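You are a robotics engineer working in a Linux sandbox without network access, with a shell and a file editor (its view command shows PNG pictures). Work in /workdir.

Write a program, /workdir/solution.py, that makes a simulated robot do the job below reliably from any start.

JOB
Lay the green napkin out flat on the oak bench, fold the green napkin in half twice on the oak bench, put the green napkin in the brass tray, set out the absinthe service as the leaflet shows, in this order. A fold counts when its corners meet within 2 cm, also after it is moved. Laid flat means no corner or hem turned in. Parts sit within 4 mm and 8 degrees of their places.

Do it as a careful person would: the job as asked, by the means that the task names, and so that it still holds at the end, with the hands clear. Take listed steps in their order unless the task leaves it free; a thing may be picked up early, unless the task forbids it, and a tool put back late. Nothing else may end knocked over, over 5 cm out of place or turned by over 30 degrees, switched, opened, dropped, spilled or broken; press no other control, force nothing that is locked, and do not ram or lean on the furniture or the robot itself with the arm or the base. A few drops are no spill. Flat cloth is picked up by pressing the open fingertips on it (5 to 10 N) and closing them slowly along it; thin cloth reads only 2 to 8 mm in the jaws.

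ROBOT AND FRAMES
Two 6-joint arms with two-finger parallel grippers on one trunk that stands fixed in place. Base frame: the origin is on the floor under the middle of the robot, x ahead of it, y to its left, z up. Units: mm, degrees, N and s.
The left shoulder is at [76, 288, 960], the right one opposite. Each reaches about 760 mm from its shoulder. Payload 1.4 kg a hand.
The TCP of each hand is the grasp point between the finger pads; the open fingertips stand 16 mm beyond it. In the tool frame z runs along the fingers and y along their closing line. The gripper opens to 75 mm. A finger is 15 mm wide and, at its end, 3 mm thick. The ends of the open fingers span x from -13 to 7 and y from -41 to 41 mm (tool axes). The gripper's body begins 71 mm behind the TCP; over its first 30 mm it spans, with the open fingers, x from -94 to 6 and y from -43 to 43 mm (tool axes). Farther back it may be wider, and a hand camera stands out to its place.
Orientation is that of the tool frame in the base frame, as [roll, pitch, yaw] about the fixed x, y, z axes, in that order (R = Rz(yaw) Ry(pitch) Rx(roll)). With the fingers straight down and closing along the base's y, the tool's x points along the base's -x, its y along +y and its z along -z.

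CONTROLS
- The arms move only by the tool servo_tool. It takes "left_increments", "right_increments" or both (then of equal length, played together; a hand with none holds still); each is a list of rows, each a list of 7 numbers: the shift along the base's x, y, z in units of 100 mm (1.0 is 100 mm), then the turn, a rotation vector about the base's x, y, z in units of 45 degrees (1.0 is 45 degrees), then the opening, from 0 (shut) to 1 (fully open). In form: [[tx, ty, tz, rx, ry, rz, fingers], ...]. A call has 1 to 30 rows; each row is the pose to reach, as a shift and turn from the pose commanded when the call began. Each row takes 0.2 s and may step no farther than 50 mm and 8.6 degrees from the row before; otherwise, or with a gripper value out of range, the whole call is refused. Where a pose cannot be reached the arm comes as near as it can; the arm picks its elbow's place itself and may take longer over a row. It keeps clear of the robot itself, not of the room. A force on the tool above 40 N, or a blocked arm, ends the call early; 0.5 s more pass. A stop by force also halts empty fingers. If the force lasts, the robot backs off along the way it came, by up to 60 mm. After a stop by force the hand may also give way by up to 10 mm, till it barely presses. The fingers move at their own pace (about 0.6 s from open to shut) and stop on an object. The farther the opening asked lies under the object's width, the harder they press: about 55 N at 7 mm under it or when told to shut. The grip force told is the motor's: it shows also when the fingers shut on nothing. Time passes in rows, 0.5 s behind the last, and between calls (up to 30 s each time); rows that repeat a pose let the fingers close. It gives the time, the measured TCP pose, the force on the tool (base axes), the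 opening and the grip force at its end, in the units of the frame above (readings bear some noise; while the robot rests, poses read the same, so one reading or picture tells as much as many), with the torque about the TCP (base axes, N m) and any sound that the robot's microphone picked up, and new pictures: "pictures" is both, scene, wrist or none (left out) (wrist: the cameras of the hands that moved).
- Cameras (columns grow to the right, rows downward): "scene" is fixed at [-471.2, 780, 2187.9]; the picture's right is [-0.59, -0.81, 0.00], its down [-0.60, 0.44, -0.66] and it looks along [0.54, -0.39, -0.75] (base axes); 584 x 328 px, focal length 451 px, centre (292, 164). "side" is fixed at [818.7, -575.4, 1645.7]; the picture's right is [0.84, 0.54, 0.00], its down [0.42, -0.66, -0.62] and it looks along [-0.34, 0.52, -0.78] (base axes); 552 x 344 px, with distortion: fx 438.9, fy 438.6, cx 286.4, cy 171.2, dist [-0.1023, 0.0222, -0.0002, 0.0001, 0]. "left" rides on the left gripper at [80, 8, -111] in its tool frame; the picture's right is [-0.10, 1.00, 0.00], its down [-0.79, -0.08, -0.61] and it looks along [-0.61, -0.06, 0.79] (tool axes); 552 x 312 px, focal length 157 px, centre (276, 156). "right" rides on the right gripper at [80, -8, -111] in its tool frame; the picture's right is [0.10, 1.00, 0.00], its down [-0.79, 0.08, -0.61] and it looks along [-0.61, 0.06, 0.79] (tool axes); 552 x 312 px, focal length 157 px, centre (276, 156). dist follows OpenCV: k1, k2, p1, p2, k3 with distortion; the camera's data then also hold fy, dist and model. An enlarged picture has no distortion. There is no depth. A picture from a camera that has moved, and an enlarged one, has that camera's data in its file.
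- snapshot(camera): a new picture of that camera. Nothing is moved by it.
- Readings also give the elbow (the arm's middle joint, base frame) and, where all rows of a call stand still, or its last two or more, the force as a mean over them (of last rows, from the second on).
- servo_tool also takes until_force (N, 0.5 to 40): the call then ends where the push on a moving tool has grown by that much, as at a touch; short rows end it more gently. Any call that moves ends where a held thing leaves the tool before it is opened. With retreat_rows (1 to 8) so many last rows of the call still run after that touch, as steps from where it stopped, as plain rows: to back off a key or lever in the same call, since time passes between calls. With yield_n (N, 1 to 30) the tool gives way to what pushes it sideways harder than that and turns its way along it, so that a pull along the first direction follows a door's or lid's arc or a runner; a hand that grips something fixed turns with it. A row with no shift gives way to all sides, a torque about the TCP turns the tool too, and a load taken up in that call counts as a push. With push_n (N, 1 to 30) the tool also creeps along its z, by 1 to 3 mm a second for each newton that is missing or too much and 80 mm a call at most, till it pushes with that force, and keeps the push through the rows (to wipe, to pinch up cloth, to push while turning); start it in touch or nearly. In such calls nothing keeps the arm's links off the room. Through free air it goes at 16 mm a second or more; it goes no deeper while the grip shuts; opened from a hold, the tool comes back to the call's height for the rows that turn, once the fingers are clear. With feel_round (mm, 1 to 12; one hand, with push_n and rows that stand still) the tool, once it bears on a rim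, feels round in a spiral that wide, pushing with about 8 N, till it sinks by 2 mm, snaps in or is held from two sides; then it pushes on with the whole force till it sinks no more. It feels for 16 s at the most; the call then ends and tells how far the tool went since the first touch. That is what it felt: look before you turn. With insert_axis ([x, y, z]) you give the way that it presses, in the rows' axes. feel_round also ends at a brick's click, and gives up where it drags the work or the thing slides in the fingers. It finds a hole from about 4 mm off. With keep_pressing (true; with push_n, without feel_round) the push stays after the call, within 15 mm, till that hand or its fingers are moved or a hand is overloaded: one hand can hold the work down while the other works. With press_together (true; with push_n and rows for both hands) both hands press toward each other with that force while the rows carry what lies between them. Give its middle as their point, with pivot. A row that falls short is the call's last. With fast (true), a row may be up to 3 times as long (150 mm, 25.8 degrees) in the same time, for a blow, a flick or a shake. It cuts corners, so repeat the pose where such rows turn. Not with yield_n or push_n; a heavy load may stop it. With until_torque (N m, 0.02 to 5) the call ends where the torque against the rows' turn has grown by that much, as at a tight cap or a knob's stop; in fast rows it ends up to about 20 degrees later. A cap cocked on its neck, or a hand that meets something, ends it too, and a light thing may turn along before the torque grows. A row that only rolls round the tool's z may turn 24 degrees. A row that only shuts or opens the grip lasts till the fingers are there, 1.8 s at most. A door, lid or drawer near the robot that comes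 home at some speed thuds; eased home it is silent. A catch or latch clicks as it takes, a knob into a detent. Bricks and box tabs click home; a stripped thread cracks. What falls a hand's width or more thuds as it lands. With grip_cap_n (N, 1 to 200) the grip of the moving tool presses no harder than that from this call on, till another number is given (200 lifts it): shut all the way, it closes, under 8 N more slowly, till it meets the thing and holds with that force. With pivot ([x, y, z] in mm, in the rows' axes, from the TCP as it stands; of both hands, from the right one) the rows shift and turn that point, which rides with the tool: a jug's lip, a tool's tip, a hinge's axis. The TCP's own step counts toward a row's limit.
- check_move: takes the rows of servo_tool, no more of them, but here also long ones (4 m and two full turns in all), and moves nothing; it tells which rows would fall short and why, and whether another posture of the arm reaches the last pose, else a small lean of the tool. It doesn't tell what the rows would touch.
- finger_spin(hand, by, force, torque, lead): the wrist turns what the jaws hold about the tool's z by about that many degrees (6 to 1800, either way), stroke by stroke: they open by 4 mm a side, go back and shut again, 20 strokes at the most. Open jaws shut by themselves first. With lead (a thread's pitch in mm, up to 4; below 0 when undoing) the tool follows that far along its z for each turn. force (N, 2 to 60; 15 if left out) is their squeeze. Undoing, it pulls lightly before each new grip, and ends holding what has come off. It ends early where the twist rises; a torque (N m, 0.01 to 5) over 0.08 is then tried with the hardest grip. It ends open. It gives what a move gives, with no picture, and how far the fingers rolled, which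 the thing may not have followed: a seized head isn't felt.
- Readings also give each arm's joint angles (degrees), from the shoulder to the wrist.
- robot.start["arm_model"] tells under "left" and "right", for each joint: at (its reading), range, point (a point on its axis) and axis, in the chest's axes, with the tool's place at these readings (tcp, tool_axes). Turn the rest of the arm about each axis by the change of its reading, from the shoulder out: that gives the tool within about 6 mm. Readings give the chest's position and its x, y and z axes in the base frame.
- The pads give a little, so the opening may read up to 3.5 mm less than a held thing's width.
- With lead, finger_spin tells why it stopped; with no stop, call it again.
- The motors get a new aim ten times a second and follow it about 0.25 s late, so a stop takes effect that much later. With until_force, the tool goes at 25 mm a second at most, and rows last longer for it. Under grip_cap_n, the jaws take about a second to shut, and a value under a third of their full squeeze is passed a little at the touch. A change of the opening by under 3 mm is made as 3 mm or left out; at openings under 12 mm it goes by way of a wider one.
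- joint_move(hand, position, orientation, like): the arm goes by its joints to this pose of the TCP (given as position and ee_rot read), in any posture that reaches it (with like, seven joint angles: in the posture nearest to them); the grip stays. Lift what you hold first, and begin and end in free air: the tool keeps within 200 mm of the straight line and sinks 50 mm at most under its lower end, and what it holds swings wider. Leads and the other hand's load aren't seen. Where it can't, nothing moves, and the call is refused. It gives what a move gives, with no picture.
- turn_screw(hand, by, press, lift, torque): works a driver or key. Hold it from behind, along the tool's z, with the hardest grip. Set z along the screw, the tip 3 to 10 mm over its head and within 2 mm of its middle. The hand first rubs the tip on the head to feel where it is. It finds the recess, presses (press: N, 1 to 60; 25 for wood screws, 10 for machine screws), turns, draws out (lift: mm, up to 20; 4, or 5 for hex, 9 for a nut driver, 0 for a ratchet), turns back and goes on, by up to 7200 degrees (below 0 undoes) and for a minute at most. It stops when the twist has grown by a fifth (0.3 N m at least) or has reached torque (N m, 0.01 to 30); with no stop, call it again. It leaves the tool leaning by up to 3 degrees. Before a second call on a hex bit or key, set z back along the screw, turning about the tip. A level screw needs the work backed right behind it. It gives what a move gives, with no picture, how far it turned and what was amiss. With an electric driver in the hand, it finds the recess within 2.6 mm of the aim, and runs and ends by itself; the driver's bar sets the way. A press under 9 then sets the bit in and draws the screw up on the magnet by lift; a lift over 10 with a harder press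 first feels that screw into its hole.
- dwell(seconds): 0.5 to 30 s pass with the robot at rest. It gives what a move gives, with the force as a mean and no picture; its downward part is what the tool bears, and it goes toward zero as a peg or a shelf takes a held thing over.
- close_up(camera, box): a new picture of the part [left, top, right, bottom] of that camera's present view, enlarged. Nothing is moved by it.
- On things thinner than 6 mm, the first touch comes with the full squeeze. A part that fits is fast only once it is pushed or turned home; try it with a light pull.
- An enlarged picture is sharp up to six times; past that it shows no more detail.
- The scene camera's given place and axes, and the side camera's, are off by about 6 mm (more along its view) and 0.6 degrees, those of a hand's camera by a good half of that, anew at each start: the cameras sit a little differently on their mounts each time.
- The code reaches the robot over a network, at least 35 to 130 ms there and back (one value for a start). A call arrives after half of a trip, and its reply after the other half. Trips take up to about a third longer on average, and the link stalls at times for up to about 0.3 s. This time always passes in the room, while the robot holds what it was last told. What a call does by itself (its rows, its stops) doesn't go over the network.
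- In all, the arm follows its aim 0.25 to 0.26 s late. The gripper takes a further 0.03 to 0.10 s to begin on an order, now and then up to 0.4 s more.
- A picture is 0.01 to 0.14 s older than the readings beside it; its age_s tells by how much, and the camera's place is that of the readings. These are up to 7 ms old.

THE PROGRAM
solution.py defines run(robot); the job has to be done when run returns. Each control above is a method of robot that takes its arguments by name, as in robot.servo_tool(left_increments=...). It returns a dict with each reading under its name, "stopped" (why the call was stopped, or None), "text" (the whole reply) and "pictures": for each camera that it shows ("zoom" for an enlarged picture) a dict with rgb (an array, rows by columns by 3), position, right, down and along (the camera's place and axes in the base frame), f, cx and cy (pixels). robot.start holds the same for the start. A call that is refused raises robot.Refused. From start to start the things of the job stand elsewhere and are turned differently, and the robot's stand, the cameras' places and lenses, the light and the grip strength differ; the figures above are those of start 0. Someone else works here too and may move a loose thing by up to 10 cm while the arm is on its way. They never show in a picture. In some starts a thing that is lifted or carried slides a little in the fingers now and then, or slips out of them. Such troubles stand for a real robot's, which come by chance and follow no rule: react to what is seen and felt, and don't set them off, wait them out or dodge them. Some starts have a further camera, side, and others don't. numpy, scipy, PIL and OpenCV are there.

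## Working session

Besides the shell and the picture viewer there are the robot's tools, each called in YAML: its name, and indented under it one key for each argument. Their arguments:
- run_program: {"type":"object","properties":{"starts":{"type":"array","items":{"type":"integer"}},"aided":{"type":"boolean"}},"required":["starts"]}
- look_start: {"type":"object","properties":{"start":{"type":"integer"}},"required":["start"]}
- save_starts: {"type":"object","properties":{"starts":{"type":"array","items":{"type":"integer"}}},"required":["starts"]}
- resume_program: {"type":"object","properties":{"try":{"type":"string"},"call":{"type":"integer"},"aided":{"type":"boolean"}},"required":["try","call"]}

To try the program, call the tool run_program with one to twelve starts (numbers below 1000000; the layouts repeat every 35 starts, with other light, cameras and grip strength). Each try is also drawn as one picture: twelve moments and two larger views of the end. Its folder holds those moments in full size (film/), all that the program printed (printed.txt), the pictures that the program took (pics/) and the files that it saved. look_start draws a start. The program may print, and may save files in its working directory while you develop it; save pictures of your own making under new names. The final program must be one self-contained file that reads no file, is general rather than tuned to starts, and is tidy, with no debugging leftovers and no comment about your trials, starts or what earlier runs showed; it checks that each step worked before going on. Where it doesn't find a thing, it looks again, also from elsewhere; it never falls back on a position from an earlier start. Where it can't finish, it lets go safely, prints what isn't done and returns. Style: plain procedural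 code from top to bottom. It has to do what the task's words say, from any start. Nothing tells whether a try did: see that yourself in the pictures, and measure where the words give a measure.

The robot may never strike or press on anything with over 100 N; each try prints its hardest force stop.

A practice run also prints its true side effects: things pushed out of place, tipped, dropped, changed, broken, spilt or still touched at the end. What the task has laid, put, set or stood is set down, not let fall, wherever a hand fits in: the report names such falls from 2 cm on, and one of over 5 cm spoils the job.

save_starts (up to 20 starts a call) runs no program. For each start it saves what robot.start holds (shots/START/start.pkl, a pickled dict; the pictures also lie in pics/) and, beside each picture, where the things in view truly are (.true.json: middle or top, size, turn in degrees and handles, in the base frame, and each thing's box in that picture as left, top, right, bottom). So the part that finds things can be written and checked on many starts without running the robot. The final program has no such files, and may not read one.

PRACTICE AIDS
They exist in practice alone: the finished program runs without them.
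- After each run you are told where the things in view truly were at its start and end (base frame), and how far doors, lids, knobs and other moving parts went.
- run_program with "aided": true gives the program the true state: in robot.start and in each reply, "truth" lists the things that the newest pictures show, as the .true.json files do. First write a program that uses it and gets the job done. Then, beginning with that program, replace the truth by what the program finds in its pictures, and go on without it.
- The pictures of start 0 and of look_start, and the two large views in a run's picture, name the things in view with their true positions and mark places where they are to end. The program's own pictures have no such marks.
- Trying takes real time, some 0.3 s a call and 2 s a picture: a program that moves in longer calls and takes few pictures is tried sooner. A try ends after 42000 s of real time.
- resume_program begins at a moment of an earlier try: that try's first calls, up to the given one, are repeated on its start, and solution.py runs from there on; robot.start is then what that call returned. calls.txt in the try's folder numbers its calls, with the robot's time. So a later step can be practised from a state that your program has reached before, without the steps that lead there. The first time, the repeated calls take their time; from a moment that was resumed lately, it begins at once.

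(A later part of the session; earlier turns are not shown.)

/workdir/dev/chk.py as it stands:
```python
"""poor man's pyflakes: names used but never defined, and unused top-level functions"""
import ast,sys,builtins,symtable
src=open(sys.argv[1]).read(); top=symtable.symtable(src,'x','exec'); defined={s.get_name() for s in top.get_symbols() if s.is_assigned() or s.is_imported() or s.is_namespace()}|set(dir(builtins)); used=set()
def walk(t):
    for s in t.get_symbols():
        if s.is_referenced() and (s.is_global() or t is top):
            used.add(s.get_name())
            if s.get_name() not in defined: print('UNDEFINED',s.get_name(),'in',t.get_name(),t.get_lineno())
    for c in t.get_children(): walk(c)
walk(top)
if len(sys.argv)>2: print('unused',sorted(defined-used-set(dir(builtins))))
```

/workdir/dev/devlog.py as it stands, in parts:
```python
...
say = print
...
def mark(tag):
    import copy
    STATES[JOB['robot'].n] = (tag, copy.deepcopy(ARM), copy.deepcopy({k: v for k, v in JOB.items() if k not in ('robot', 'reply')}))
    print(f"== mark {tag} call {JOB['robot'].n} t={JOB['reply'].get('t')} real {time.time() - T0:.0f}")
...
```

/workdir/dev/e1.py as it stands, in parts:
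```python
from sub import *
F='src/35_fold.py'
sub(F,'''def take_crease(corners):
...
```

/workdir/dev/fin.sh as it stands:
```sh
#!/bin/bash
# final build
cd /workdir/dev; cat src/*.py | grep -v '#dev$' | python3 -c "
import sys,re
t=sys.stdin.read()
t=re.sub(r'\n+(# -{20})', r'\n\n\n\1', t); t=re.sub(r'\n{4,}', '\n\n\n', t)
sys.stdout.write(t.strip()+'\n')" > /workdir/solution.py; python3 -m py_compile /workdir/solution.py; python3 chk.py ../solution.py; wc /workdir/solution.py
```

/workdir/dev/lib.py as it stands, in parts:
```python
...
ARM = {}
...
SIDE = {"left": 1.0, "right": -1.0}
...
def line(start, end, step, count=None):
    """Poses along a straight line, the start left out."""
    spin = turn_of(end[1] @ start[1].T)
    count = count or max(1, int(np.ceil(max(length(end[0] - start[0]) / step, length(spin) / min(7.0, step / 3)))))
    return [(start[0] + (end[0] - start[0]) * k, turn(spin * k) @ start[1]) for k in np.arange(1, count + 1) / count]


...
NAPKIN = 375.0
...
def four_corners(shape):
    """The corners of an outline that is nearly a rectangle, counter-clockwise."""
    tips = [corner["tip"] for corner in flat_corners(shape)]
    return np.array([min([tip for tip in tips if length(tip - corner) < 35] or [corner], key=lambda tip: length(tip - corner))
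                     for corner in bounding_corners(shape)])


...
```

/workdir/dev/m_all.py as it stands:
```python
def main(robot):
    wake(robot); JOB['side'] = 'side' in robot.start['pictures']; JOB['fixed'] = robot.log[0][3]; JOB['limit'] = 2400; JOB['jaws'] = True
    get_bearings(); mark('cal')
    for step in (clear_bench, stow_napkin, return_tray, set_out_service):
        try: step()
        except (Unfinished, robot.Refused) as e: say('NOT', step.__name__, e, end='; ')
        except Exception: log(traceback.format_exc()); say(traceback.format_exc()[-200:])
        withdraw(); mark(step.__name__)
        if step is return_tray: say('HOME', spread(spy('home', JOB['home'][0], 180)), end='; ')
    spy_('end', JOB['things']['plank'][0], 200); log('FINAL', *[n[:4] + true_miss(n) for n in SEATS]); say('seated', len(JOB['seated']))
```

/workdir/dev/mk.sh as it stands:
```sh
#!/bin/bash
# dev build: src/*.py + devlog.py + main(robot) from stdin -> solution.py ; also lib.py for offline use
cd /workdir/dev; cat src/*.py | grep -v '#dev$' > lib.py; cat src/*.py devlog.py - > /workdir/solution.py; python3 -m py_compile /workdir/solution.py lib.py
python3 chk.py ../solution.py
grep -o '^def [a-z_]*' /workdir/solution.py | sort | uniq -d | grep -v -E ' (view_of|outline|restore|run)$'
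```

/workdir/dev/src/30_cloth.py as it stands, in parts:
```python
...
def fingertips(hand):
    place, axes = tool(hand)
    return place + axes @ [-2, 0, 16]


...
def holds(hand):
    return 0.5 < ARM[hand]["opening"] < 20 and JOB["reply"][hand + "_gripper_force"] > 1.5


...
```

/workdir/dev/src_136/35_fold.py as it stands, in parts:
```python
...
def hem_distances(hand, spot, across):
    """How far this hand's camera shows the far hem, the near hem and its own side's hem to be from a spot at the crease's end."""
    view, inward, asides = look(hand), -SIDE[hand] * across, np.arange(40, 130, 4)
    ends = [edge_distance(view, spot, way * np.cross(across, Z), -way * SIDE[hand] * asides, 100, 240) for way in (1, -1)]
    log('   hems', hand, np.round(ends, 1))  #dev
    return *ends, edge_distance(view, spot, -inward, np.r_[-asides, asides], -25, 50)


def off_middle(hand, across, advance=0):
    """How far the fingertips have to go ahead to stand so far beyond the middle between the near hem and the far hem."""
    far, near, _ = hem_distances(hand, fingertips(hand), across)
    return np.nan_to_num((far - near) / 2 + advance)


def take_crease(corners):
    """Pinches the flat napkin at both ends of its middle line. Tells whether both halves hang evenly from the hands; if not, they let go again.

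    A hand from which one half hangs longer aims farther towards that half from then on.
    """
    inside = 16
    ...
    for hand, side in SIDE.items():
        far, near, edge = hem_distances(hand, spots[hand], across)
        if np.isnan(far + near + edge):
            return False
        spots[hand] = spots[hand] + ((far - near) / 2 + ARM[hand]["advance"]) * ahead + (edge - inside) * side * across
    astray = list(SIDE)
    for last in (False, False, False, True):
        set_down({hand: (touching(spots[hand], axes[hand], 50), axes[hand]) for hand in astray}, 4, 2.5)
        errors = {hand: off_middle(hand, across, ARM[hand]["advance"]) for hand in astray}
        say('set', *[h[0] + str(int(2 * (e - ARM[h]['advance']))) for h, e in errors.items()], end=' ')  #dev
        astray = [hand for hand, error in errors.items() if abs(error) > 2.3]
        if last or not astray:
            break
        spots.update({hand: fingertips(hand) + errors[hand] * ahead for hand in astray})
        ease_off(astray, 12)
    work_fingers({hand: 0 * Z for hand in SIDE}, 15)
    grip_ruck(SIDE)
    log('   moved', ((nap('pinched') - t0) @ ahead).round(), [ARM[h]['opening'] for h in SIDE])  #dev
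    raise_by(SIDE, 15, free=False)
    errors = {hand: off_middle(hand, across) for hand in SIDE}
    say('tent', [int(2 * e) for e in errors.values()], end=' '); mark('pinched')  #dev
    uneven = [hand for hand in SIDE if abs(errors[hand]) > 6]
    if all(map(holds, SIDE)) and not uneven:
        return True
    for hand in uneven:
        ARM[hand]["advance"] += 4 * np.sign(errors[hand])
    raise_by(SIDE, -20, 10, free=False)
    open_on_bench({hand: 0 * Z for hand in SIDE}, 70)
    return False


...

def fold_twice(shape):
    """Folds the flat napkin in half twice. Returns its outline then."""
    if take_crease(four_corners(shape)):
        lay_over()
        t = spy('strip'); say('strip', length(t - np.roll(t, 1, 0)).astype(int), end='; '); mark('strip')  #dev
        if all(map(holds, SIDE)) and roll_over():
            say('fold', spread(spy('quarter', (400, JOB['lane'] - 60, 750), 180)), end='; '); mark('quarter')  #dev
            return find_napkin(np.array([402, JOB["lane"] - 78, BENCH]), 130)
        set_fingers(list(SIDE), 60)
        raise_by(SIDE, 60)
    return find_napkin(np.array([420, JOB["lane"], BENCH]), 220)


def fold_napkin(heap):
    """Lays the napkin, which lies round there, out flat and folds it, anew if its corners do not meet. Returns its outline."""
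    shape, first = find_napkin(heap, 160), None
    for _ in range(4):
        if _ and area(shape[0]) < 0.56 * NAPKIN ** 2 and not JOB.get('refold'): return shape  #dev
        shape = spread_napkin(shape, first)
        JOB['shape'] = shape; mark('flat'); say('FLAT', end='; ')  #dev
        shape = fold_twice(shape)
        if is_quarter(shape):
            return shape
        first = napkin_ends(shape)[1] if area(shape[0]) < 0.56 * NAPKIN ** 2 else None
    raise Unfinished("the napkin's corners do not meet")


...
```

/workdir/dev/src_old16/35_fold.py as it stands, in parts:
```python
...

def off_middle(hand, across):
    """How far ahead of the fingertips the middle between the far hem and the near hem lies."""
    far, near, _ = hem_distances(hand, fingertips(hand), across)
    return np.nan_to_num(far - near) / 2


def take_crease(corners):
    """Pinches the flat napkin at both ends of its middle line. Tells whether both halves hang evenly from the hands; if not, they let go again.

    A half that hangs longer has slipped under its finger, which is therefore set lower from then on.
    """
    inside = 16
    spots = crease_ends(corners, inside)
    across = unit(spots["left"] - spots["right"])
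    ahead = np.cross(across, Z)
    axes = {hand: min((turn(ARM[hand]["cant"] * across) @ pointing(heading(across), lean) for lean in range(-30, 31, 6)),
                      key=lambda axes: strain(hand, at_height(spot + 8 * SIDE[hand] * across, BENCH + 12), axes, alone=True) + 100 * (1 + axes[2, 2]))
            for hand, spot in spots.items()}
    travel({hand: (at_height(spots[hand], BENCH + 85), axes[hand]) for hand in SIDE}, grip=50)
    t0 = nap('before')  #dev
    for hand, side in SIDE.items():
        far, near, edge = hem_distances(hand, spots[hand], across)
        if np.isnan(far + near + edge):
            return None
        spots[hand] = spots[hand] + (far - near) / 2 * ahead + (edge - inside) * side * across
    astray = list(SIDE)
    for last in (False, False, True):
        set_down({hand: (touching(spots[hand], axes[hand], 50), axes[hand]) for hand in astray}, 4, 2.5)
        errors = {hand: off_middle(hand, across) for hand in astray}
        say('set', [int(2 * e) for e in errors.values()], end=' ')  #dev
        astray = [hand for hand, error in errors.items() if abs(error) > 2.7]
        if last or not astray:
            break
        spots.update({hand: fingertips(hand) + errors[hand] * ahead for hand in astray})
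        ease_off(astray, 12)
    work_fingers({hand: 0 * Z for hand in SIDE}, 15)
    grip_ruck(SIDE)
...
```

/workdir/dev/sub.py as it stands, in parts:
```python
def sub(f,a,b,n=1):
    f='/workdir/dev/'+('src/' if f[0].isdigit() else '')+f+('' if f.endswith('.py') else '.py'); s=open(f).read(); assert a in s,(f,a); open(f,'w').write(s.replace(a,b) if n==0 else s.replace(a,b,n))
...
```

```bash
cd /workdir/dev; cat tent.py; timeout 100 python3 tent.py 136_start1101 2>&1 | tail -20; sed -n 515,665p src/30_cloth.py; cat src/60_run.py
```

```text
import sys,os
os.environ.setdefault('NP','420')
from off import *
for run in sys.argv[1:]:
    V=views_of(run); print(run); out=[]
    S=[(s[-1]['n'],s) for s in surveys(V)]; cache={}
    for v in V[24:]:
        if v['name'] in SIDE:
            h=v['hand']; place,axes=v['tool']; tip=place+axes@[-2,0,16]
            if tip[2]>BENCH+80 or not [1 for n,s in S if n<v['n']]: continue
            n,s=[(n,s) for n,s in S if n<v['n']][-1]
            if v['n']-n>60: continue
            if n not in cache:
                sp=crease_ends(four_corners(outline(s)),16); cache[n]=unit(sp['left']-sp['right']); print()
            across=cache[n]; v['opening']=50 if tip[2]<BENCH+8 or tip[2]>BENCH+50 else 1; v.pop('clear',0); update_view(v)
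            asides=np.arange(40,130,4)
            ends=[edge_distance(v,tip,way*np.cross(across,Z),-way*SIDE[h]*asides,100,240) for way in (1,-1)]
            print(f"{v['n']}{h[0]} z{tip[2]-BENCH:.0f} {ends[0]:.0f}/{ends[1]:.0f} ({(ends[0]-ends[1])/2:.1f})",end=' | ')
    print()
136_start1101

343l z69 188/189 (-0.7) | 344r z71 185/191 (-2.9) | 348l z1 191/195 (-1.9) | 349r z2 186/190 (-1.5) | 358l z28 172/172 (0.5) | 359r z27 146/171 (-12.6) | 
449l z72 184/195 (-5.4) | 450r z72 183/193 (-5.0) | 454l z1 193/196 (-1.3) | 455r z2 190/187 (1.9) | 461l z1 190/199 (-4.9) | 470l z27 171/172 (-0.2) | 471r z26 135/162 (-13.2) | 
561l z68 189/187 (0.9) | 562r z69 186/192 (-2.8) | 566l z1 190/196 (-2.5) | 567r z2 192/184 (4.1) | 573r z2 195/182 (6.6) | 582l z27 170/170 (-0.1) | 583r z29 176/160 (8.1) | 
672l z69 184/190 (-2.8) | 673r z71 183/194 (-5.3) | 677l z1 188/192 (-2.2) | 678r z2 188/187 (0.6) | 685r z2 192/184 (4.0) | 694l z26 172/170 (0.9) | 695r z26 182/160 (10.7) | 
        shift({hand: side * lack / 2 * way for hand, side in SIDE.items()}, 4, free=False)
        log('   pulled', round(lack), round(wanted - span()))  #dev
    ease_off(SIDE, 50)
    return True


def square_for(tips, middle):
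    """Where the napkin's four corners are to be: as near to these tips as can be with its middle about there."""
    bearings = np.array([-135, -45, 45, 135])
    spin = np.clip(np.mean(wrap(heading((tips - tips.mean(0)).T) - bearings)), -3, 3)
    return np.clip(tips.mean(0), middle - (0, 8, 0), middle + (18, 12, 0)) + (NAPKIN / 2 ** 0.5 - 2) * along(bearings + spin)


def smooth_out(shape, middle, least):
    """Draws the ridges out of the open napkin and the napkin to about this middle, by its diagonals and its hems. Returns its outline.

    It has to cover at least that share of its full area to begin with, and more after each stroke.
    A diagonal is drawn only once if one of its corners is turned in; such a corner looks blunt, or the pull on it narrows the napkin.
    """
    done, spoilt = [], set()
    for count, least in enumerate((least, least + 0.06, 0.76, 0.84, 0.92, 0.96, 0.96)):
        ends = napkin_ends(shape)
        tips = np.array([likely_tip(end) for end in ends])
        goals = square_for(tips, middle)
        lacks = {pair: NAPKIN * 2 ** 0.5 - length(tips[pair[0]] - tips[pair[1]]) for pair in DIAGONALS}
        log('   lacks', np.round(list(lacks.values())), [int(e['sharp']) for e in ends], [int(e['missing']) for e in ends], length(goals - tips).round())  #dev
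        smooth = max(lacks.values()) < min(7 + 2 * count, 13) and sum(lacks.values()) < 12 + 2 * count
        if area(shape[0]) < least * NAPKIN ** 2 or lies_flat(shape) and smooth and length(goals - tips).max() < 20:
            break
        spoilt |= {pair for pair in done[-1:] if done.count(pair) > 1 and lacks.get(pair, 0) > 12 and sum(lacks.values()) > 50}
        whole = [pair for pair in DIAGONALS if pair not in spoilt and all(ends[k]["sharp"] for k in pair)]
        wanting = [pair for pair in DIAGONALS if len(whole) == 2 or lacks[pair] > 12 and pair not in (done[-1:] if pair in whole else done)]
        wanting.sort(key=lambda pair: (pair not in whole, 4 * done[-2:].count(pair) ** 2 - lacks[pair] - length(goals - tips)[list(pair)].max() / 4))
        options = [(pair, {hand: ends[k] for hand, k in zip(SIDE, pair)}, dict(zip(SIDE, goals[list(pair)]))) for pair in wanting]
        hems = dict(zip(SIDE, dents(shape, tips)[2::-2]))
        if len(whole) == 2 and len(done) % 3 == 2 and max(hem["fault"] for hem in hems.values()) >= BLUNT:
            options.insert(0, (None, hems, {hand: hem["tip"] - hem["fault"] * along(hem["inward"]) for hand, hem in hems.items()}))
        for pair, corners, places in options:
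            if stroke(corners, places):
                break
        else:
            break
        corners_(spy('stroked', (420, JOB['lane'], 760), 290)); say(JOB['robot'].truth['green napkin']['lies_open'], end=' ')  #dev
        shape, done = find_napkin(middle, 210), done + [pair]
    return shape


def untuck(hand, corner):
    """Pinches the top layer inside the crease of a corner that is turned under and carries it inward, till the fold behind it pushes the corner open.

    For that the flap has to reach in past the fingers, so a short one is pinched nearer to its crease.
    Returns the corner as it is then to be stroked, with the fingers on its crease, and how much farther its tip lies.
    """
    inward, inset, tail = along(corner["inward"]), min(15, 0.45 * corner["missing"]), max(45, corner["missing"] + 21)
    stand_back(other_hand(hand))
    if not take_corners({hand: dict(corner, tip=corner["tip"] + (inset - 20) * inward)}, -SIDE[hand] * corner["inward"], 0.4 * inset):
        return corner, 0
    low = ARM[hand]["aim"][0] - 32 * Z
    short = corner["missing"] < 25
    path = (0, 0.85 * tail), (0.4 * tail, 0.55 * tail), (tail, 0.4 * tail), (2 * tail + 10 - 15 * short, 8), (2 * tail + 10, 1) if short else (1.8 * tail, 6)
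    log('   pinched at', fingertips(hand).round(), corner['tip'].round()); spy('pinched', at_height(fingertips(hand), 750), 70); JOB['robot'].snapshot(camera=hand)  #dev
    if JOB.get('slow'):  #dev
        for way, height in path[:-1]: move(hand, low + way * inward + height * Z, step=10, free=False); log('   tips', fingertips(hand).round()); spy('carry', at_height(fingertips(hand), 750), 70); JOB['robot'].snapshot(camera=hand)  #dev
        path = path[-1:]  #dev
    move(hand, *(low + way * inward + height * Z for way, height in path), step=10, free=False)
    set_fingers(hand, 20)
    raise_by([hand], 50, free=False)
    spy('opened', at_height(fingertips(hand), 740), 120); say('untuck', hand[0], int(corner['missing']), end=' ')  #dev
    return dict(corner, tip=at_height(fingertips(hand), BENCH) - 39 * inward, missing=0, run_up=0 if short else 25), corner["missing"] + inset - 33


def waviness(shape, start, end):
    """How wavy an outline is from one of its corners to the next."""
    first, last = cdist([start, end], shape[0]).argmin(1)
    strays = length(shape[0] - ndimage.gaussian_filter1d(shape[0], 12, axis=0, mode="wrap"))
    return np.roll(strays, -first)[40:max(41, (last - first) % len(strays) - 40)].mean()


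def likely_tucks(shape):
    """The places at which the nearly open napkin may be turned under, the likeliest first: each is a corner's number and the crease there.

    If one side is too short, the hem at one of its ends is turned under, and most likely the wavier one.
    """
    ends = napkin_ends(shape)
    tucks = sorted(((k, end) for k, end in enumerate(napkin_ends(shape, wary=True)) if end["missing"]), key=lambda tuck: -ends[tuck[0]]["missing"])
    tips = np.array([end["tip"] for end in ends])
    lacks = NAPKIN - length(tips - np.roll(tips, 1, 0))
    k = lacks.argmax()
    hems = (waviness(shape, tips[k], tips[k - 3]), k, k - 1), (waviness(shape, tips[k - 2], tips[k - 1]), (k - 1) % 4, k)
    if lacks[k] > 11 and not any(end["missing"] for end in ends):
        for _, near, far in sorted(hems, reverse=True):
            inward = heading(unit(tips[far] - tips[near]) + 0.4 * along(ends[near]["inward"]))
            tip = tips[near] + 15 * along(ends[near]["inward"]) - 16 * along(inward)
            tucks.append((near, dict(ends[near], tip=tip, inward=inward, missing=lacks[k])))
    return [(k, end) for k, end in tucks if end["missing"] < 90]


def open_corner(shape, middle, k, crease):
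    """Opens what is turned under along this crease at the napkin's corner number k, and draws that corner's diagonal out again."""
    ends, pair = napkin_ends(shape), DIAGONALS[k % 2]
    ends[k] = crease
    goals = square_for(np.array([likely_tip(end) for end in ends]), middle)
    JOB['shape'] = shape; mark('tucked')  #dev
    ends[k], beyond = untuck("left" if k > 1 else "right", crease)
    goals[k] += beyond * along(crease["inward"])
    stroke({hand: ends[j] for hand, j in zip(SIDE, pair)}, dict(zip(SIDE, goals[list(pair)])))
    t = spy('untucked', (420, JOB['lane'], 760), 290); corners_(t); say(length(t - np.roll(t, 1, 0)).astype(int), end=' ')  #dev


def open_corners(shape, middle):
    """Smooths the nearly open napkin out and opens those of its corners and hems that are turned under. Returns its outline."""
    shape, opened = smooth_out(shape, middle, 0.66), []
    while len(opened) < 4 and JOB["surveys"] < PATIENCE and area(shape[0]) > 0.8 * NAPKIN ** 2 and not lies_flat(shape):
        tucks = [(k, crease) for k, crease in likely_tucks(shape) if opened.count(k) < 2 + (napkin_ends(shape)[k]["missing"] > 0)]
        if not tucks:
            break
        open_corner(shape, middle, *tucks[0])
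        shape, opened = smooth_out(find_napkin(middle, 210), middle, 0.56), opened + [tucks[0][0]]
    return shape


def spread_napkin(shape, first=None):
    """Lays the napkin of this outline out flat in the lane, by the corner `first` if one is given. Returns its outline then."""
    middle, used = np.array([max(JOB["front"] + 215, 430), JOB["lane"], BENCH]), []
    for side in (60, 90, 40, 110, 60, 90, 40, 110, None):
        shape = open_corners(shape, middle)
        if lies_flat(shape):
            return shape
        if time.time() - T0 > JOB['limit']: side = None  #dev
        if side is None or JOB["surveys"] >= PATIENCE:
            raise Unfinished("the napkin does not lie flat")
        corners, back, _ = min(flat_pairs(shape), key=lambda option: option[2] + 3 * used.count(option[1]), default=(None, 1, 0))
        if area(shape[0]) < 0.56 * NAPKIN ** 2 and (first or len(used) > 1):
            corners, back = None, 1
        used = used + [back] if corners else [1]
        log('== pass', side, 'pair' if corners else 'heap', back, _)  #dev
        if take_corners(corners, 90 - 45 * back) if corners else take_first_corner(shape, side, first) and take_second_corner():
            lay_out(back)
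        else:
            put_down()
        t = spy('free', (420, JOB['lane'], 760), 290); corners_(t); mark('free'); say('pair' if corners else 'heap', back, JOB['robot'].truth['green napkin']['lies_open'], end=' ')  #dev
        shape, first = find_napkin(middle, 220), None


# ---------------------------------------------------------------- the job

def get_bearings():
    """Calibrates the arms and notes where the things on the bench are."""
    views = calibrate()
    learn_bench(views)
    for v, w in zip(views, VIEWS): w['play'] = v['play']  #dev
    heap, own = outline(views, high=(800, 500)), [view for view in views if view["hand"] == "right"]
    JOB.update(front=front_edge(views), others=pale_posts(views), things={}, seated=[], blocked=[], surveys=0, tray=find_tray(views)[:2],
               heap=heap[0].mean(0) if heap else at_height(SHOULDER["left"] + 350 * X, BENCH))
    note("board", find_board(own)[0])
    stand_back("left")
    take_stock(own)


def make_room():
    """Chooses the lane in which the napkin is handled and slides the tray out of it."""
    JOB["lane"] = max(JOB["things"]["board"][0][1] + 373, JOB["things"]["plank"][0][1] + 355)
    stand_back(*SIDE)
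    JOB["home"] = JOB["tray"] = see_tray(JOB["tray"][0])
    slide_tray(parking_place(*JOB["home"]))


def stow_napkin():
    make_room()
    mark('parked')  #dev
    put_in_tray(fold_napkin(JOB["heap"]))


def return_tray():
    if "home" in JOB:
        JOB["tray"] = see_tray(JOB["tray"][0])
        slide_tray(JOB["home"][0])


def set_out_service():
    for name in SEATS:
        set_out(name)


def withdraw():
    """Lowers whatever is still held till it is borne, lets go of it and takes the hands out of the way."""
    for hand, arm in ARM.items():
        if arm["opening"] > 0.5 and JOB["reply"][hand + "_gripper_force"] > 1.5:
            raise_by([hand], min(-1, BENCH + 30 - arm["aim"][0][2]), 10, free=False, until_force=12)
            set_fingers(hand, min(FULL_OPENING, arm["opening"] + 20))
        raise_by([hand], max(1, HIGH - arm["aim"][0][2]), grip_cap_n=200)
    stand_back(*SIDE)


def attempt(step, what):
    """Takes a step of the job and says so if it fails. Tells whether it is done."""
    try:
        step()
        return True
    except (Unfinished, JOB["robot"].Refused) as trouble:
        print(f"Not done: {what} ({trouble}).")
        return False


def run(robot):
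    wake(robot)
    if not attempt(get_bearings, "the whole job"):
        return
    for step, what in ((clear_bench, "clearing the bench"), (stow_napkin, "spreading, folding and putting away the napkin"),
                       (return_tray, "sliding the tray back"), (set_out_service, "setting out the service")):
        attempt(step, what)
        attempt(withdraw, "taking the hands out of the way")
```

```bash
cd /workdir/dev; cat > /tmp/e.py <<'EOF'
from sub import *
f='src/35_fold.py'
sub(f,'''def off_middle(hand, across, advance=0):
    """How far the fingertips have to go ahead to stand so far beyond the middle between the near hem and the far hem."""
    far, near, _ = hem_distances(hand, fingertips(hand), across)
    return np.nan_to_num((far - near) / 2 + advance)


def take_crease(corners):
    """Pinches the flat napkin at both ends of its middle line. Tells whether both halves hang evenly from the hands; if not, they let go again.

    A hand from which one half hangs longer aims farther towards that half from then on.
    """''','''def off_middle(hand, across):
    """How far the fingertips have to go ahead to stand at their aim between the near hem and the far hem."""
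    far, near, _ = hem_distances(hand, fingertips(hand), across)
    return np.nan_to_num((far - near) / 2 + ARM[hand]["advance"])


def hangs_evenly(hand, across, lenient):
    """Tells whether both halves of the napkin reach equally far from this hand. If one is too long, the hand aims farther towards it from then on.

    If one is merely too short, it has a pleat, which may well fall out; the lenient let that pass.
    """
    far, near, _ = hem_distances(hand, fingertips(hand), across)
    uneven, too_long = abs(far - near) > 12, max(far, near) > NAPKIN / 2 - 16
    say('tent', int(np.nan_to_num(far)), int(np.nan_to_num(near)), end=' ')  #dev
    if uneven and too_long:
        ARM[hand]["advance"] += 4 * np.sign(far - near)
    return not uneven or lenient and not too_long


def take_crease(corners, lenient):
    """Pinches the flat napkin at both ends of its middle line. Tells whether both halves hang evenly from the hands; if not, they let go again."""''')
sub(f,'''off_middle(hand, across, ARM[hand]["advance"]) for hand in astray}''','''off_middle(hand, across) for hand in astray}''')
sub(f,'''    errors = {hand: off_middle(hand, across) for hand in SIDE}
    say('tent', [int(2 * e) for e in errors.values()], end=' '); mark('pinched')  #dev
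    uneven = [hand for hand in SIDE if abs(errors[hand]) > 6]
    if all(map(holds, SIDE)) and not uneven:
        return True
    for hand in uneven:
        ARM[hand]["advance"] += 4 * np.sign(errors[hand])
''','''    mark('pinched')  #dev
    if all([holds(hand) and hangs_evenly(hand, across, lenient) for hand in SIDE]):
        return True
''')
sub(f,'''def fold_twice(shape):''','''def fold_twice(shape, lenient):''')
sub(f,'''    if take_crease(four_corners(shape)):''','''    if take_crease(four_corners(shape), lenient):''')
sub(f,'''    for _ in range(4):
        if _ and area''','''    for count in range(7):
        if count and area''')
sub(f,'''        shape = fold_twice(shape)
''','''        shape = fold_twice(shape, lenient=count > 2)
''')
f='src/30_cloth.py'
sub(f,'''    For that the flap has to reach in past the fingers, so a short one is pinched nearer to its crease.
''','''    For that the flap has to reach in past the fingers, so a short one is pinched nearer to its crease.
    A short one also curls back at the least slack, so it is laid down taut and then pressed from straight above.
''')
EOF
PYTHONPATH=. python3 /tmp/e.py; grep -n "^NAPKIN" src/*.py; grep -n "def holds" -A4 src/*.py; grep -n "fold_twice\|take_crease\|surveys" *.py | grep -v final_ | head -20
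```

```text
src/25_see_cloth.py:5:NAPKIN = 375.0
src/30_cloth.py:110:def holds(hand):
src/30_cloth.py-111-    return 0.5 < ARM[hand]["opening"] < 20 and JOB["reply"][hand + "_gripper_force"] > 1.5
src/30_cloth.py-112-
src/30_cloth.py-113-
src/30_cloth.py-114-def course(start, stops):
e1.py:3:sub(F,'''def take_crease(corners):
e1.py:5:''','''def take_crease(corners):
e1.py:38:sub(F,'''def take_crease(''','''def off_middle(hand, across):
e1.py:44:def take_crease(''')
e1.py:60:sub(F,'''    hanging = take_crease(four_corners(shape))
e1.py:69:''','''    if take_crease(four_corners(shape)):
lib.py:1226:PATIENCE = 36  # after so many surveys, a napkin that does not lie flat is given up
lib.py:1231:    JOB["surveys"] += 1
lib.py:1608:    while len(opened) < 4 and JOB["surveys"] < PATIENCE and area(shape[0]) > 0.8 * NAPKIN ** 2 and not lies_flat(shape):
lib.py:1624:        if side is None or JOB["surveys"] >= PATIENCE:
lib.py:1660:def take_crease(corners):
lib.py:1773:def fold_twice(shape):
lib.py:1775:    if take_crease(four_corners(shape)):
lib.py:1789:        shape = fold_twice(shape)
lib.py:2731:    JOB.update(front=front_edge(views), others=pale_posts(views), things={}, seated=[], blocked=[], surveys=0, tray=find_tray(views)[:2],
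m_c1.py:6:        shape = fold_twice(shape); is_quarter(shape); JOB['shape'] = shape; mark('folded')
m_c1.py:10:            if time.time() - T0 < 2900: is_quarter(fold_twice(shape))
m_tmp.py:2:    adopt(robot, 1110); JOB['slow'] = True; JOB['surveys'] = 0
off.py:50:def surveys(V):
off.py:58:        for s in surveys(V):
```

```bash
cd /workdir/dev; sed -i 's/max(far, near) > NAPKIN \/ 2 - 16/max(far, near) > NAPKIN \/ 2 - 13/' src/35_fold.py; ./mk.sh < m_all.py; (timeout 100 python3 t_dry.py 0 2>&1 | tail -5); ./fin.sh; python3 chk.py ../solution.py x; cp ../solution.py final_142.py; rm -rf src_142; cp -r src src_142; diff final_136.py final_142.py
```

```text
    shape = open_corners(shape, middle)
  File "/workdir/solution.py", line 1639, in open_corners
    while len(opened) < 4 and JOB["surveys"] < PATIENCE and area(shape[0]) > 0.8 * NAPKIN ** 2 and not lies_flat(shape):
                              ~~~^^^^^^^^^^^
KeyError: 'surveys'
  2797  19414 145088 /workdir/solution.py
unused ['run']
1039c1039
< def set_down(poses, force, margin=6):
---
> def set_down(poses, force, margin):
1087c1087
< def pinch(grips, width=50, force=3.5):
---
> def pinch(grips, width=50, force=3.5, margin=6):
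1095c1095
<         set_down(poses, force + extra)
---
>         set_down(poses, force + extra, margin)
1183c1183
< def take_corners(corners, way=45, width=50):
---
> def take_corners(corners, way=45, margin=6):
1185c1185
<     grips, cost = corner_grips(corners, way, width)
---
>     grips, cost = corner_grips(corners, way)
1188c1188
<     return cost < 150 and pinch(grips, width)
---
>     return cost < 150 and pinch(grips, margin=margin)
1225a1226
> PATIENCE = 36  # after so many surveys, a napkin that does not lie flat is given up
1229a1231
>     JOB["surveys"] += 1
1256,1257c1258,1262
< def napkin_end(shape, corner):
<     """The end of the nearly open napkin at a corner of its bounds. An end too blunt for a tip is a crease, with so much cloth missing beyond it."""
---
> def napkin_end(shape, corner, wary):
>     """The end of the nearly open napkin at a corner of its bounds.
> 
>     An end too blunt for a tip is a crease, with so much cloth missing beyond it; to the wary, so is one that might only be curled.
>     """
1264c1269,1270
<     if np.ptp(aside[deep < deep.min() + 12]) < 43 or shortfall(shape, tip) < 8.5:
---
>     width = np.ptp(aside[deep < deep.min() + 12])
>     if width < 39 or not wary and (width < 43 or shortfall(shape, tip) < 8.5):
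1268c1274
<     return dict(tip=crease - 5 * along(inward), inward=inward, fault=BLUNT, sharp=False, askew=0, missing=missing)
---
>     return dict(tip=crease - 5 * along(inward), inward=inward, fault=BLUNT, sharp=False, askew=0, missing=max(missing, 8.5))
1271c1277
< def napkin_ends(shape):
---
> def napkin_ends(shape, wary=False):
1274c1280
<     return [napkin_end(shape, corner) for corner in np.roll(corners, -np.argmin(corners @ [1, 1, 0]), 0)]
---
>     return [napkin_end(shape, corner, wary) for corner in np.roll(corners, -np.argmin(corners @ [1, 1, 0]), 0)]
1491c1497
<     backs = {hand: 25 * along(corner["inward"]) for hand, corner in corners.items()}
---
>     backs = {hand: corner.get("run_up", 25) * along(corner["inward"]) for hand, corner in corners.items()}
1512c1518
< def smooth_out(shape, middle):
---
> def smooth_out(shape, middle, least):
1514a1521
>     It has to cover at least that share of its full area to begin with, and more after each stroke.
1518c1525
<     for count, least in enumerate((0.66, 0.72, 0.76, 0.84, 0.92, 0.96, 0.96)):
---
>     for count, least in enumerate((least, least + 0.06, 0.76, 0.84, 0.92, 0.96, 0.96)):
1545a1553,1554
>     For that the flap has to reach in past the fingers, so a short one is pinched nearer to its crease.
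>     A short one also curls back at the least slack, so it is laid down taut and then pressed from straight above.
1548c1557
<     inward, tail = along(corner["inward"]), corner["missing"] + 21
---
>     inward, inset, tail = along(corner["inward"]), min(15, 0.45 * corner["missing"]), max(45, corner["missing"] + 21)
1550c1559
<     if not take_corners({hand: dict(corner, tip=corner["tip"] - 5 * inward)}, -SIDE[hand] * corner["inward"]):
---
>     if not take_corners({hand: dict(corner, tip=corner["tip"] + (inset - 20) * inward)}, -SIDE[hand] * corner["inward"], 0.4 * inset):
1553c1562,1563
<     path = (0, max(0.85 * tail, 32)), (0.4 * tail, 0.55 * tail), (tail, 0.4 * tail), (2 * tail + 10, 8), (1.8 * tail, 6)
---
>     short = corner["missing"] < 25
>     path = (0, 0.85 * tail), (0.4 * tail, 0.55 * tail), (tail, 0.4 * tail), (2 * tail + 10 - 15 * short, 8), (2 * tail + 10, 1) if short else (1.8 * tail, 6)
1557c1567,1574
<     return dict(corner, tip=at_height(fingertips(hand), BENCH) - 39 * inward, missing=0), tail - 39
---
>     return dict(corner, tip=at_height(fingertips(hand), BENCH) - 39 * inward, missing=0, run_up=0 if short else 25), corner["missing"] + inset - 33
> 
> 
> def waviness(shape, start, end):
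>     """How wavy an outline is from one of its corners to the next."""
>     first, last = cdist([start, end], shape[0]).argmin(1)
>     strays = length(shape[0] - ndimage.gaussian_filter1d(shape[0], 12, axis=0, mode="wrap"))
>     return np.roll(strays, -first)[40:max(41, (last - first) % len(strays) - 40)].mean()
1560,1561c1577,1583
< def with_turned_hem(ends):
<     """These four corners; if one side is too short, its near end stands for the crease along which the next hem is turned under."""
---
> def likely_tucks(shape):
>     """The places at which the nearly open napkin may be turned under, the likeliest first: each is a corner's number and the crease there.
> 
>     If one side is too short, the hem at one of its ends is turned under, and most likely the wavier one.
>     """
>     ends = napkin_ends(shape)
>     tucks = sorted(((k, end) for k, end in enumerate(napkin_ends(shape, wary=True)) if end["missing"]), key=lambda tuck: -ends[tuck[0]]["missing"])
1563,1569c1585,1603
<     sides = length(np.roll(tips, -1, 0) - tips)
<     near, far = sorted((sides.argmin(), (sides.argmin() + 1) % 4), key=lambda k: tips[k] @ along(-20))
<     if NAPKIN - sides.min() > 11 and not any(end["missing"] for end in ends):
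<         inward = heading(unit(tips[far] - tips[near]) + 0.4 * along(ends[near]["inward"]))
<         tip = tips[near] + 15 * along(ends[near]["inward"]) - 16 * along(inward)
<         ends[near] = dict(ends[near], tip=tip, inward=inward, missing=NAPKIN - sides.min())
<     return ends
---
>     lacks = NAPKIN - length(tips - np.roll(tips, 1, 0))
>     k = lacks.argmax()
>     hems = (waviness(shape, tips[k], tips[k - 3]), k, k - 1), (waviness(shape, tips[k - 2], tips[k - 1]), (k - 1) % 4, k)
>     if lacks[k] > 11 and not any(end["missing"] for end in ends):
>         for _, near, far in sorted(hems, reverse=True):
>             inward = heading(unit(tips[far] - tips[near]) + 0.4 * along(ends[near]["inward"]))
>             tip = tips[near] + 15 * along(ends[near]["inward"]) - 16 * along(inward)
>             tucks.append((near, dict(ends[near], tip=tip, inward=inward, missing=lacks[k])))
>     return [(k, end) for k, end in tucks if end["missing"] < 90]
> 
> 
> def open_corner(shape, middle, k, crease):
>     """Opens what is turned under along this crease at the napkin's corner number k, and draws that corner's diagonal out again."""
>     ends, pair = napkin_ends(shape), DIAGONALS[k % 2]
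>     ends[k] = crease
>     goals = square_for(np.array([likely_tip(end) for end in ends]), middle)
>     ends[k], beyond = untuck("left" if k > 1 else "right", crease)
>     goals[k] += beyond * along(crease["inward"])
>     stroke({hand: ends[j] for hand, j in zip(SIDE, pair)}, dict(zip(SIDE, goals[list(pair)])))
1574,1586c1608,1615
<     opened = []
<     while True:
<         shape = smooth_out(shape, middle)
<         ends = with_turned_hem(napkin_ends(shape))
<         tucked = [k for k, end in enumerate(ends) if 0 < end["missing"] < 90 and opened.count(k) < 2]
<         if lies_flat(shape) or not tucked or len(opened) > 3 or area(shape[0]) < 0.8 * NAPKIN ** 2:
<             return shape
<         k = min(tucked, key=opened.count)
<         pair, goals = DIAGONALS[k % 2], square_for(np.array([likely_tip(end) for end in ends]), middle)
<         ends[k], beyond = untuck("left" if k > 1 else "right", ends[k])
<         goals[k] += beyond * along(ends[k]["inward"])
<         stroke({hand: ends[j] for hand, j in zip(SIDE, pair)}, dict(zip(SIDE, goals[list(pair)])))
<         shape, opened = find_napkin(middle, 210), opened + [k]
---
>     shape, opened = smooth_out(shape, middle, 0.66), []
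>     while len(opened) < 4 and JOB["surveys"] < PATIENCE and area(shape[0]) > 0.8 * NAPKIN ** 2 and not lies_flat(shape):
>         tucks = [(k, crease) for k, crease in likely_tucks(shape) if opened.count(k) < 2 + (napkin_ends(shape)[k]["missing"] > 0)]
>         if not tucks:
>             break
>         open_corner(shape, middle, *tucks[0])
>         shape, opened = smooth_out(find_napkin(middle, 210), middle, 0.56), opened + [tucks[0][0]]
>     return shape
1596c1625
<         if side is None:
---
>         if side is None or JOB["surveys"] >= PATIENCE:
1626,1627c1655,1656
< def off_middle(hand, across, advance=0):
<     """How far the fingertips have to go ahead to stand so far beyond the middle between the near hem and the far hem."""
---
> def off_middle(hand, across):
>     """How far the fingertips have to go ahead to stand at their aim between the near hem and the far hem."""
1629c1658
<     return np.nan_to_num((far - near) / 2 + advance)
---
>     return np.nan_to_num((far - near) / 2 + ARM[hand]["advance"])
1632,1633c1661,1662
< def take_crease(corners):
<     """Pinches the flat napkin at both ends of its middle line. Tells whether both halves hang evenly from the hands; if not, they let go again.
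---
> def hangs_evenly(hand, across, lenient):
>     """Tells whether both halves of the napkin reach equally far from this hand. If one is too long, the hand aims farther towards it from then on.
1635c1664
<     A hand from which one half hangs longer aims farther towards that half from then on.
---
>     If one is merely too short, it has a pleat, which may well fall out; the lenient let that pass.
1636a1666,1674
>     far, near, _ = hem_distances(hand, fingertips(hand), across)
>     uneven, too_long = abs(far - near) > 12, max(far, near) > NAPKIN / 2 - 13
>     if uneven and too_long:
>         ARM[hand]["advance"] += 4 * np.sign(far - near)
>     return not uneven or lenient and not too_long
> 
> 
> def take_crease(corners, lenient):
>     """Pinches the flat napkin at both ends of its middle line. Tells whether both halves hang evenly from the hands; if not, they let go again."""
1653c1691
<         errors = {hand: off_middle(hand, across, ARM[hand]["advance"]) for hand in astray}
---
>         errors = {hand: off_middle(hand, across) for hand in astray}
1662,1664c1700
<     errors = {hand: off_middle(hand, across) for hand in SIDE}
<     uneven = [hand for hand in SIDE if abs(errors[hand]) > 6]
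<     if all(map(holds, SIDE)) and not uneven:
---
>     if all([holds(hand) and hangs_evenly(hand, across, lenient) for hand in SIDE]):
1666,1667d1701
<     for hand in uneven:
<         ARM[hand]["advance"] += 4 * np.sign(errors[hand])
1745c1779
< def fold_twice(shape):
---
> def fold_twice(shape, lenient):
1747c1781
<     if take_crease(four_corners(shape)):
---
>     if take_crease(four_corners(shape), lenient):
1759c1793
<     for _ in range(4):
---
>     for count in range(7):
1761c1795
<         shape = fold_twice(shape)
---
>         shape = fold_twice(shape, lenient=count > 2)
2705c2739
<     JOB.update(front=front_edge(views), others=pale_posts(views), things={}, seated=[], blocked=[], tray=find_tray(views)[:2],
---
>     JOB.update(front=front_edge(views), others=pale_posts(views), things={}, seated=[], blocked=[], surveys=0, tray=find_tray(views)[:2],
```

```bash
cd /workdir/dev; cat t_dry.py | head -60; grep -n "set_down(" src/*.py
```

```text
import sys, fake, numpy as np
S = fake.load()
def poly(c):
    c = np.array([[*p, 736.] for p in c]); P = np.concatenate([np.linspace(a, b, int(np.linalg.norm(b - a)), endpoint=False) for a, b in zip(c, np.roll(c, -1, 0))]); return P, np.zeros(len(P))
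for n in map(int, sys.argv[1:]):
    print('=== layout', n); r = S.Logged(fake.Robot(S, n)); S.wake(r); J = S.JOB; T = r.truth; J['limit'] = 1e9
    J['front'] = T['oak bench']['top'][0] - 400 if 'top' in T['oak bench'] else T['oak bench']['centre'][0] - 400
    J['posts'] = [(x, y, a + 8, z) for x, y, a, z in S.truth_posts()]; J['lane'] = lane = max(T['absinthe board']['centre'][1] + 373, T['walnut serving plank']['centre'][1] + 355)
    c1 = np.array(T['green napkin']['own_corners'][1]); heap = poly(c1[:2] + np.array([[60 * np.sin(a), 115 - 115 * np.cos(a)] for a in np.arange(0, 6.2, .5)]))
    sq = lambda x0, x1, dy: poly([(x0, lane - 187 + dy), (x1, lane - 187 + dy), (x1, lane + 187 + dy), (x0, lane + 187 + dy)])
    shapes = [heap, heap, poly([(310,lane-170),(497,lane-170),(497,lane+17),(310,lane+17)]), sq(235, 570, -25), sq(240, 590, -10), poly([(245,lane-185),(615,lane-185),(615,lane+185),(400,lane+160),(245,lane+185)]), poly([(245,lane-185),(615,lane-185),(595,lane+20),(615,lane+185),(245,lane+185)]), poly([(245,lane-185),(615,lane-185),(615,lane+140),(570,lane+185),(245,lane+185)]), poly([(290,lane-185),(615,lane-185),(615,lane+185),(245,lane+185),(245,lane-140)]), sq(280, 620, 10), sq(260, 620, 0), sq(245, 619, 0), sq(245, 619, 0), sq(245, 619, 0)]; r._r.limit = -12
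    S.find_napkin = lambda m, h: (S.survey(m, h), shapes.pop(0) if len(shapes) > 1 else shapes[0])[1]; S.outline = lambda *a, **k: None
    cs = [(c1, 90, 10), ((390, 60, 736), 90, 3), ((300, lane - 60, 736), 10, 3), (c1 + (0, 20, 0), 117, 3), ((315, lane - 100, 736), 19, 3)] + [((390, 60, 736), 90, 3), ((300, lane - 60, 736), 10, 3)] * 5
    def tc(h, m, half, way, fits):
        S.inspect(h, S.square_round(m, half)); p, i, f = cs.pop(0); p = np.array(p, float); assert fits(p), p; return dict(tip=p, inward=i, fault=f, sharp=f<9, askew=-36*(h=='right'))
    S.stretch = lambda x, z, a, most=0: (S.carry([S.pair(x, z, a + 105 * (z > 1100) + 10, 70)]), a + 105 * (z > 1100))[1]
    S.trailing_corner = tc; S.stand_back('left', 'right')
    S.spread_napkin(S.find_napkin(heap[0].mean(0), 160)); print()
    S.tuck_in(np.array([[330,540,736],[505,470,736],[430,305,736],[260,370,736.]]), np.array([413,453,757.]), 0.5)
    S.hem_distances = lambda h, s, a: (171, 163, 16); S.outline = lambda *a, **k: sq(330, 505, 0); S.find_napkin = lambda *a: None; S.fold_twice(sq(245, 619, 0))
src/30_cloth.py:32:def set_down(poses, force, margin):
src/30_cloth.py:89:        set_down(poses, force + extra, margin)
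src/35_fold.py:58:        set_down({hand: (touching(spots[hand], axes[hand], 50), axes[hand]) for hand in astray}, 4, 2.5)
src/35_fold.py:242:    set_down({"left": pose}, 4, 3)
```

```bash
cd /workdir/dev; sed -i "s/J\['limit'\] = 1e9/J['limit'] = 1e9; J['surveys'] = 0/; s/S.fold_twice(sq(245, 619, 0))/S.fold_twice(sq(245, 619, 0), False)/" t_dry.py; ./mk.sh < m_all.py; (timeout 100 python3 t_dry.py 0 2>&1 | tail -5 | cut -c1-400); ./fin.sh; cmp ../solution.py final_142.py && echo same
```

```text
   ! room -0 leeway -4 ['left', 'right'] take_crease:1735<fold_twice:1825<<module>:20 {'left': array([464., 295., 752.]), 'right': array([448., -53., 739.])}
   ! room -0 leeway -4 ['left', 'right'] take_crease:1735<fold_twice:1825<<module>:20 {'left': array([464., 295., 752.]), 'right': array([448., -53., 739.])}
   ! room 16 leeway -4 ['left', 'right'] glide:500<shift:504<raise_by:508<grip_ruck:1089 {'left': array([474., 298., 772.]), 'right': array([456., -48., 760.])}
   ! room 32 leeway -4 ['left', 'right'] glide:500<shift:504<raise_by:508<take_crease:1737 {'left': array([474., 296., 787.]), 'right': array([459., -43., 771.])}
tent 171 163 tent 171 163 strip [133 129 132 137]; mis 0.4 0; mis 0.4 0; fold 231/231; 
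  2797  19414 145088 /workdir/solution.py
same
```

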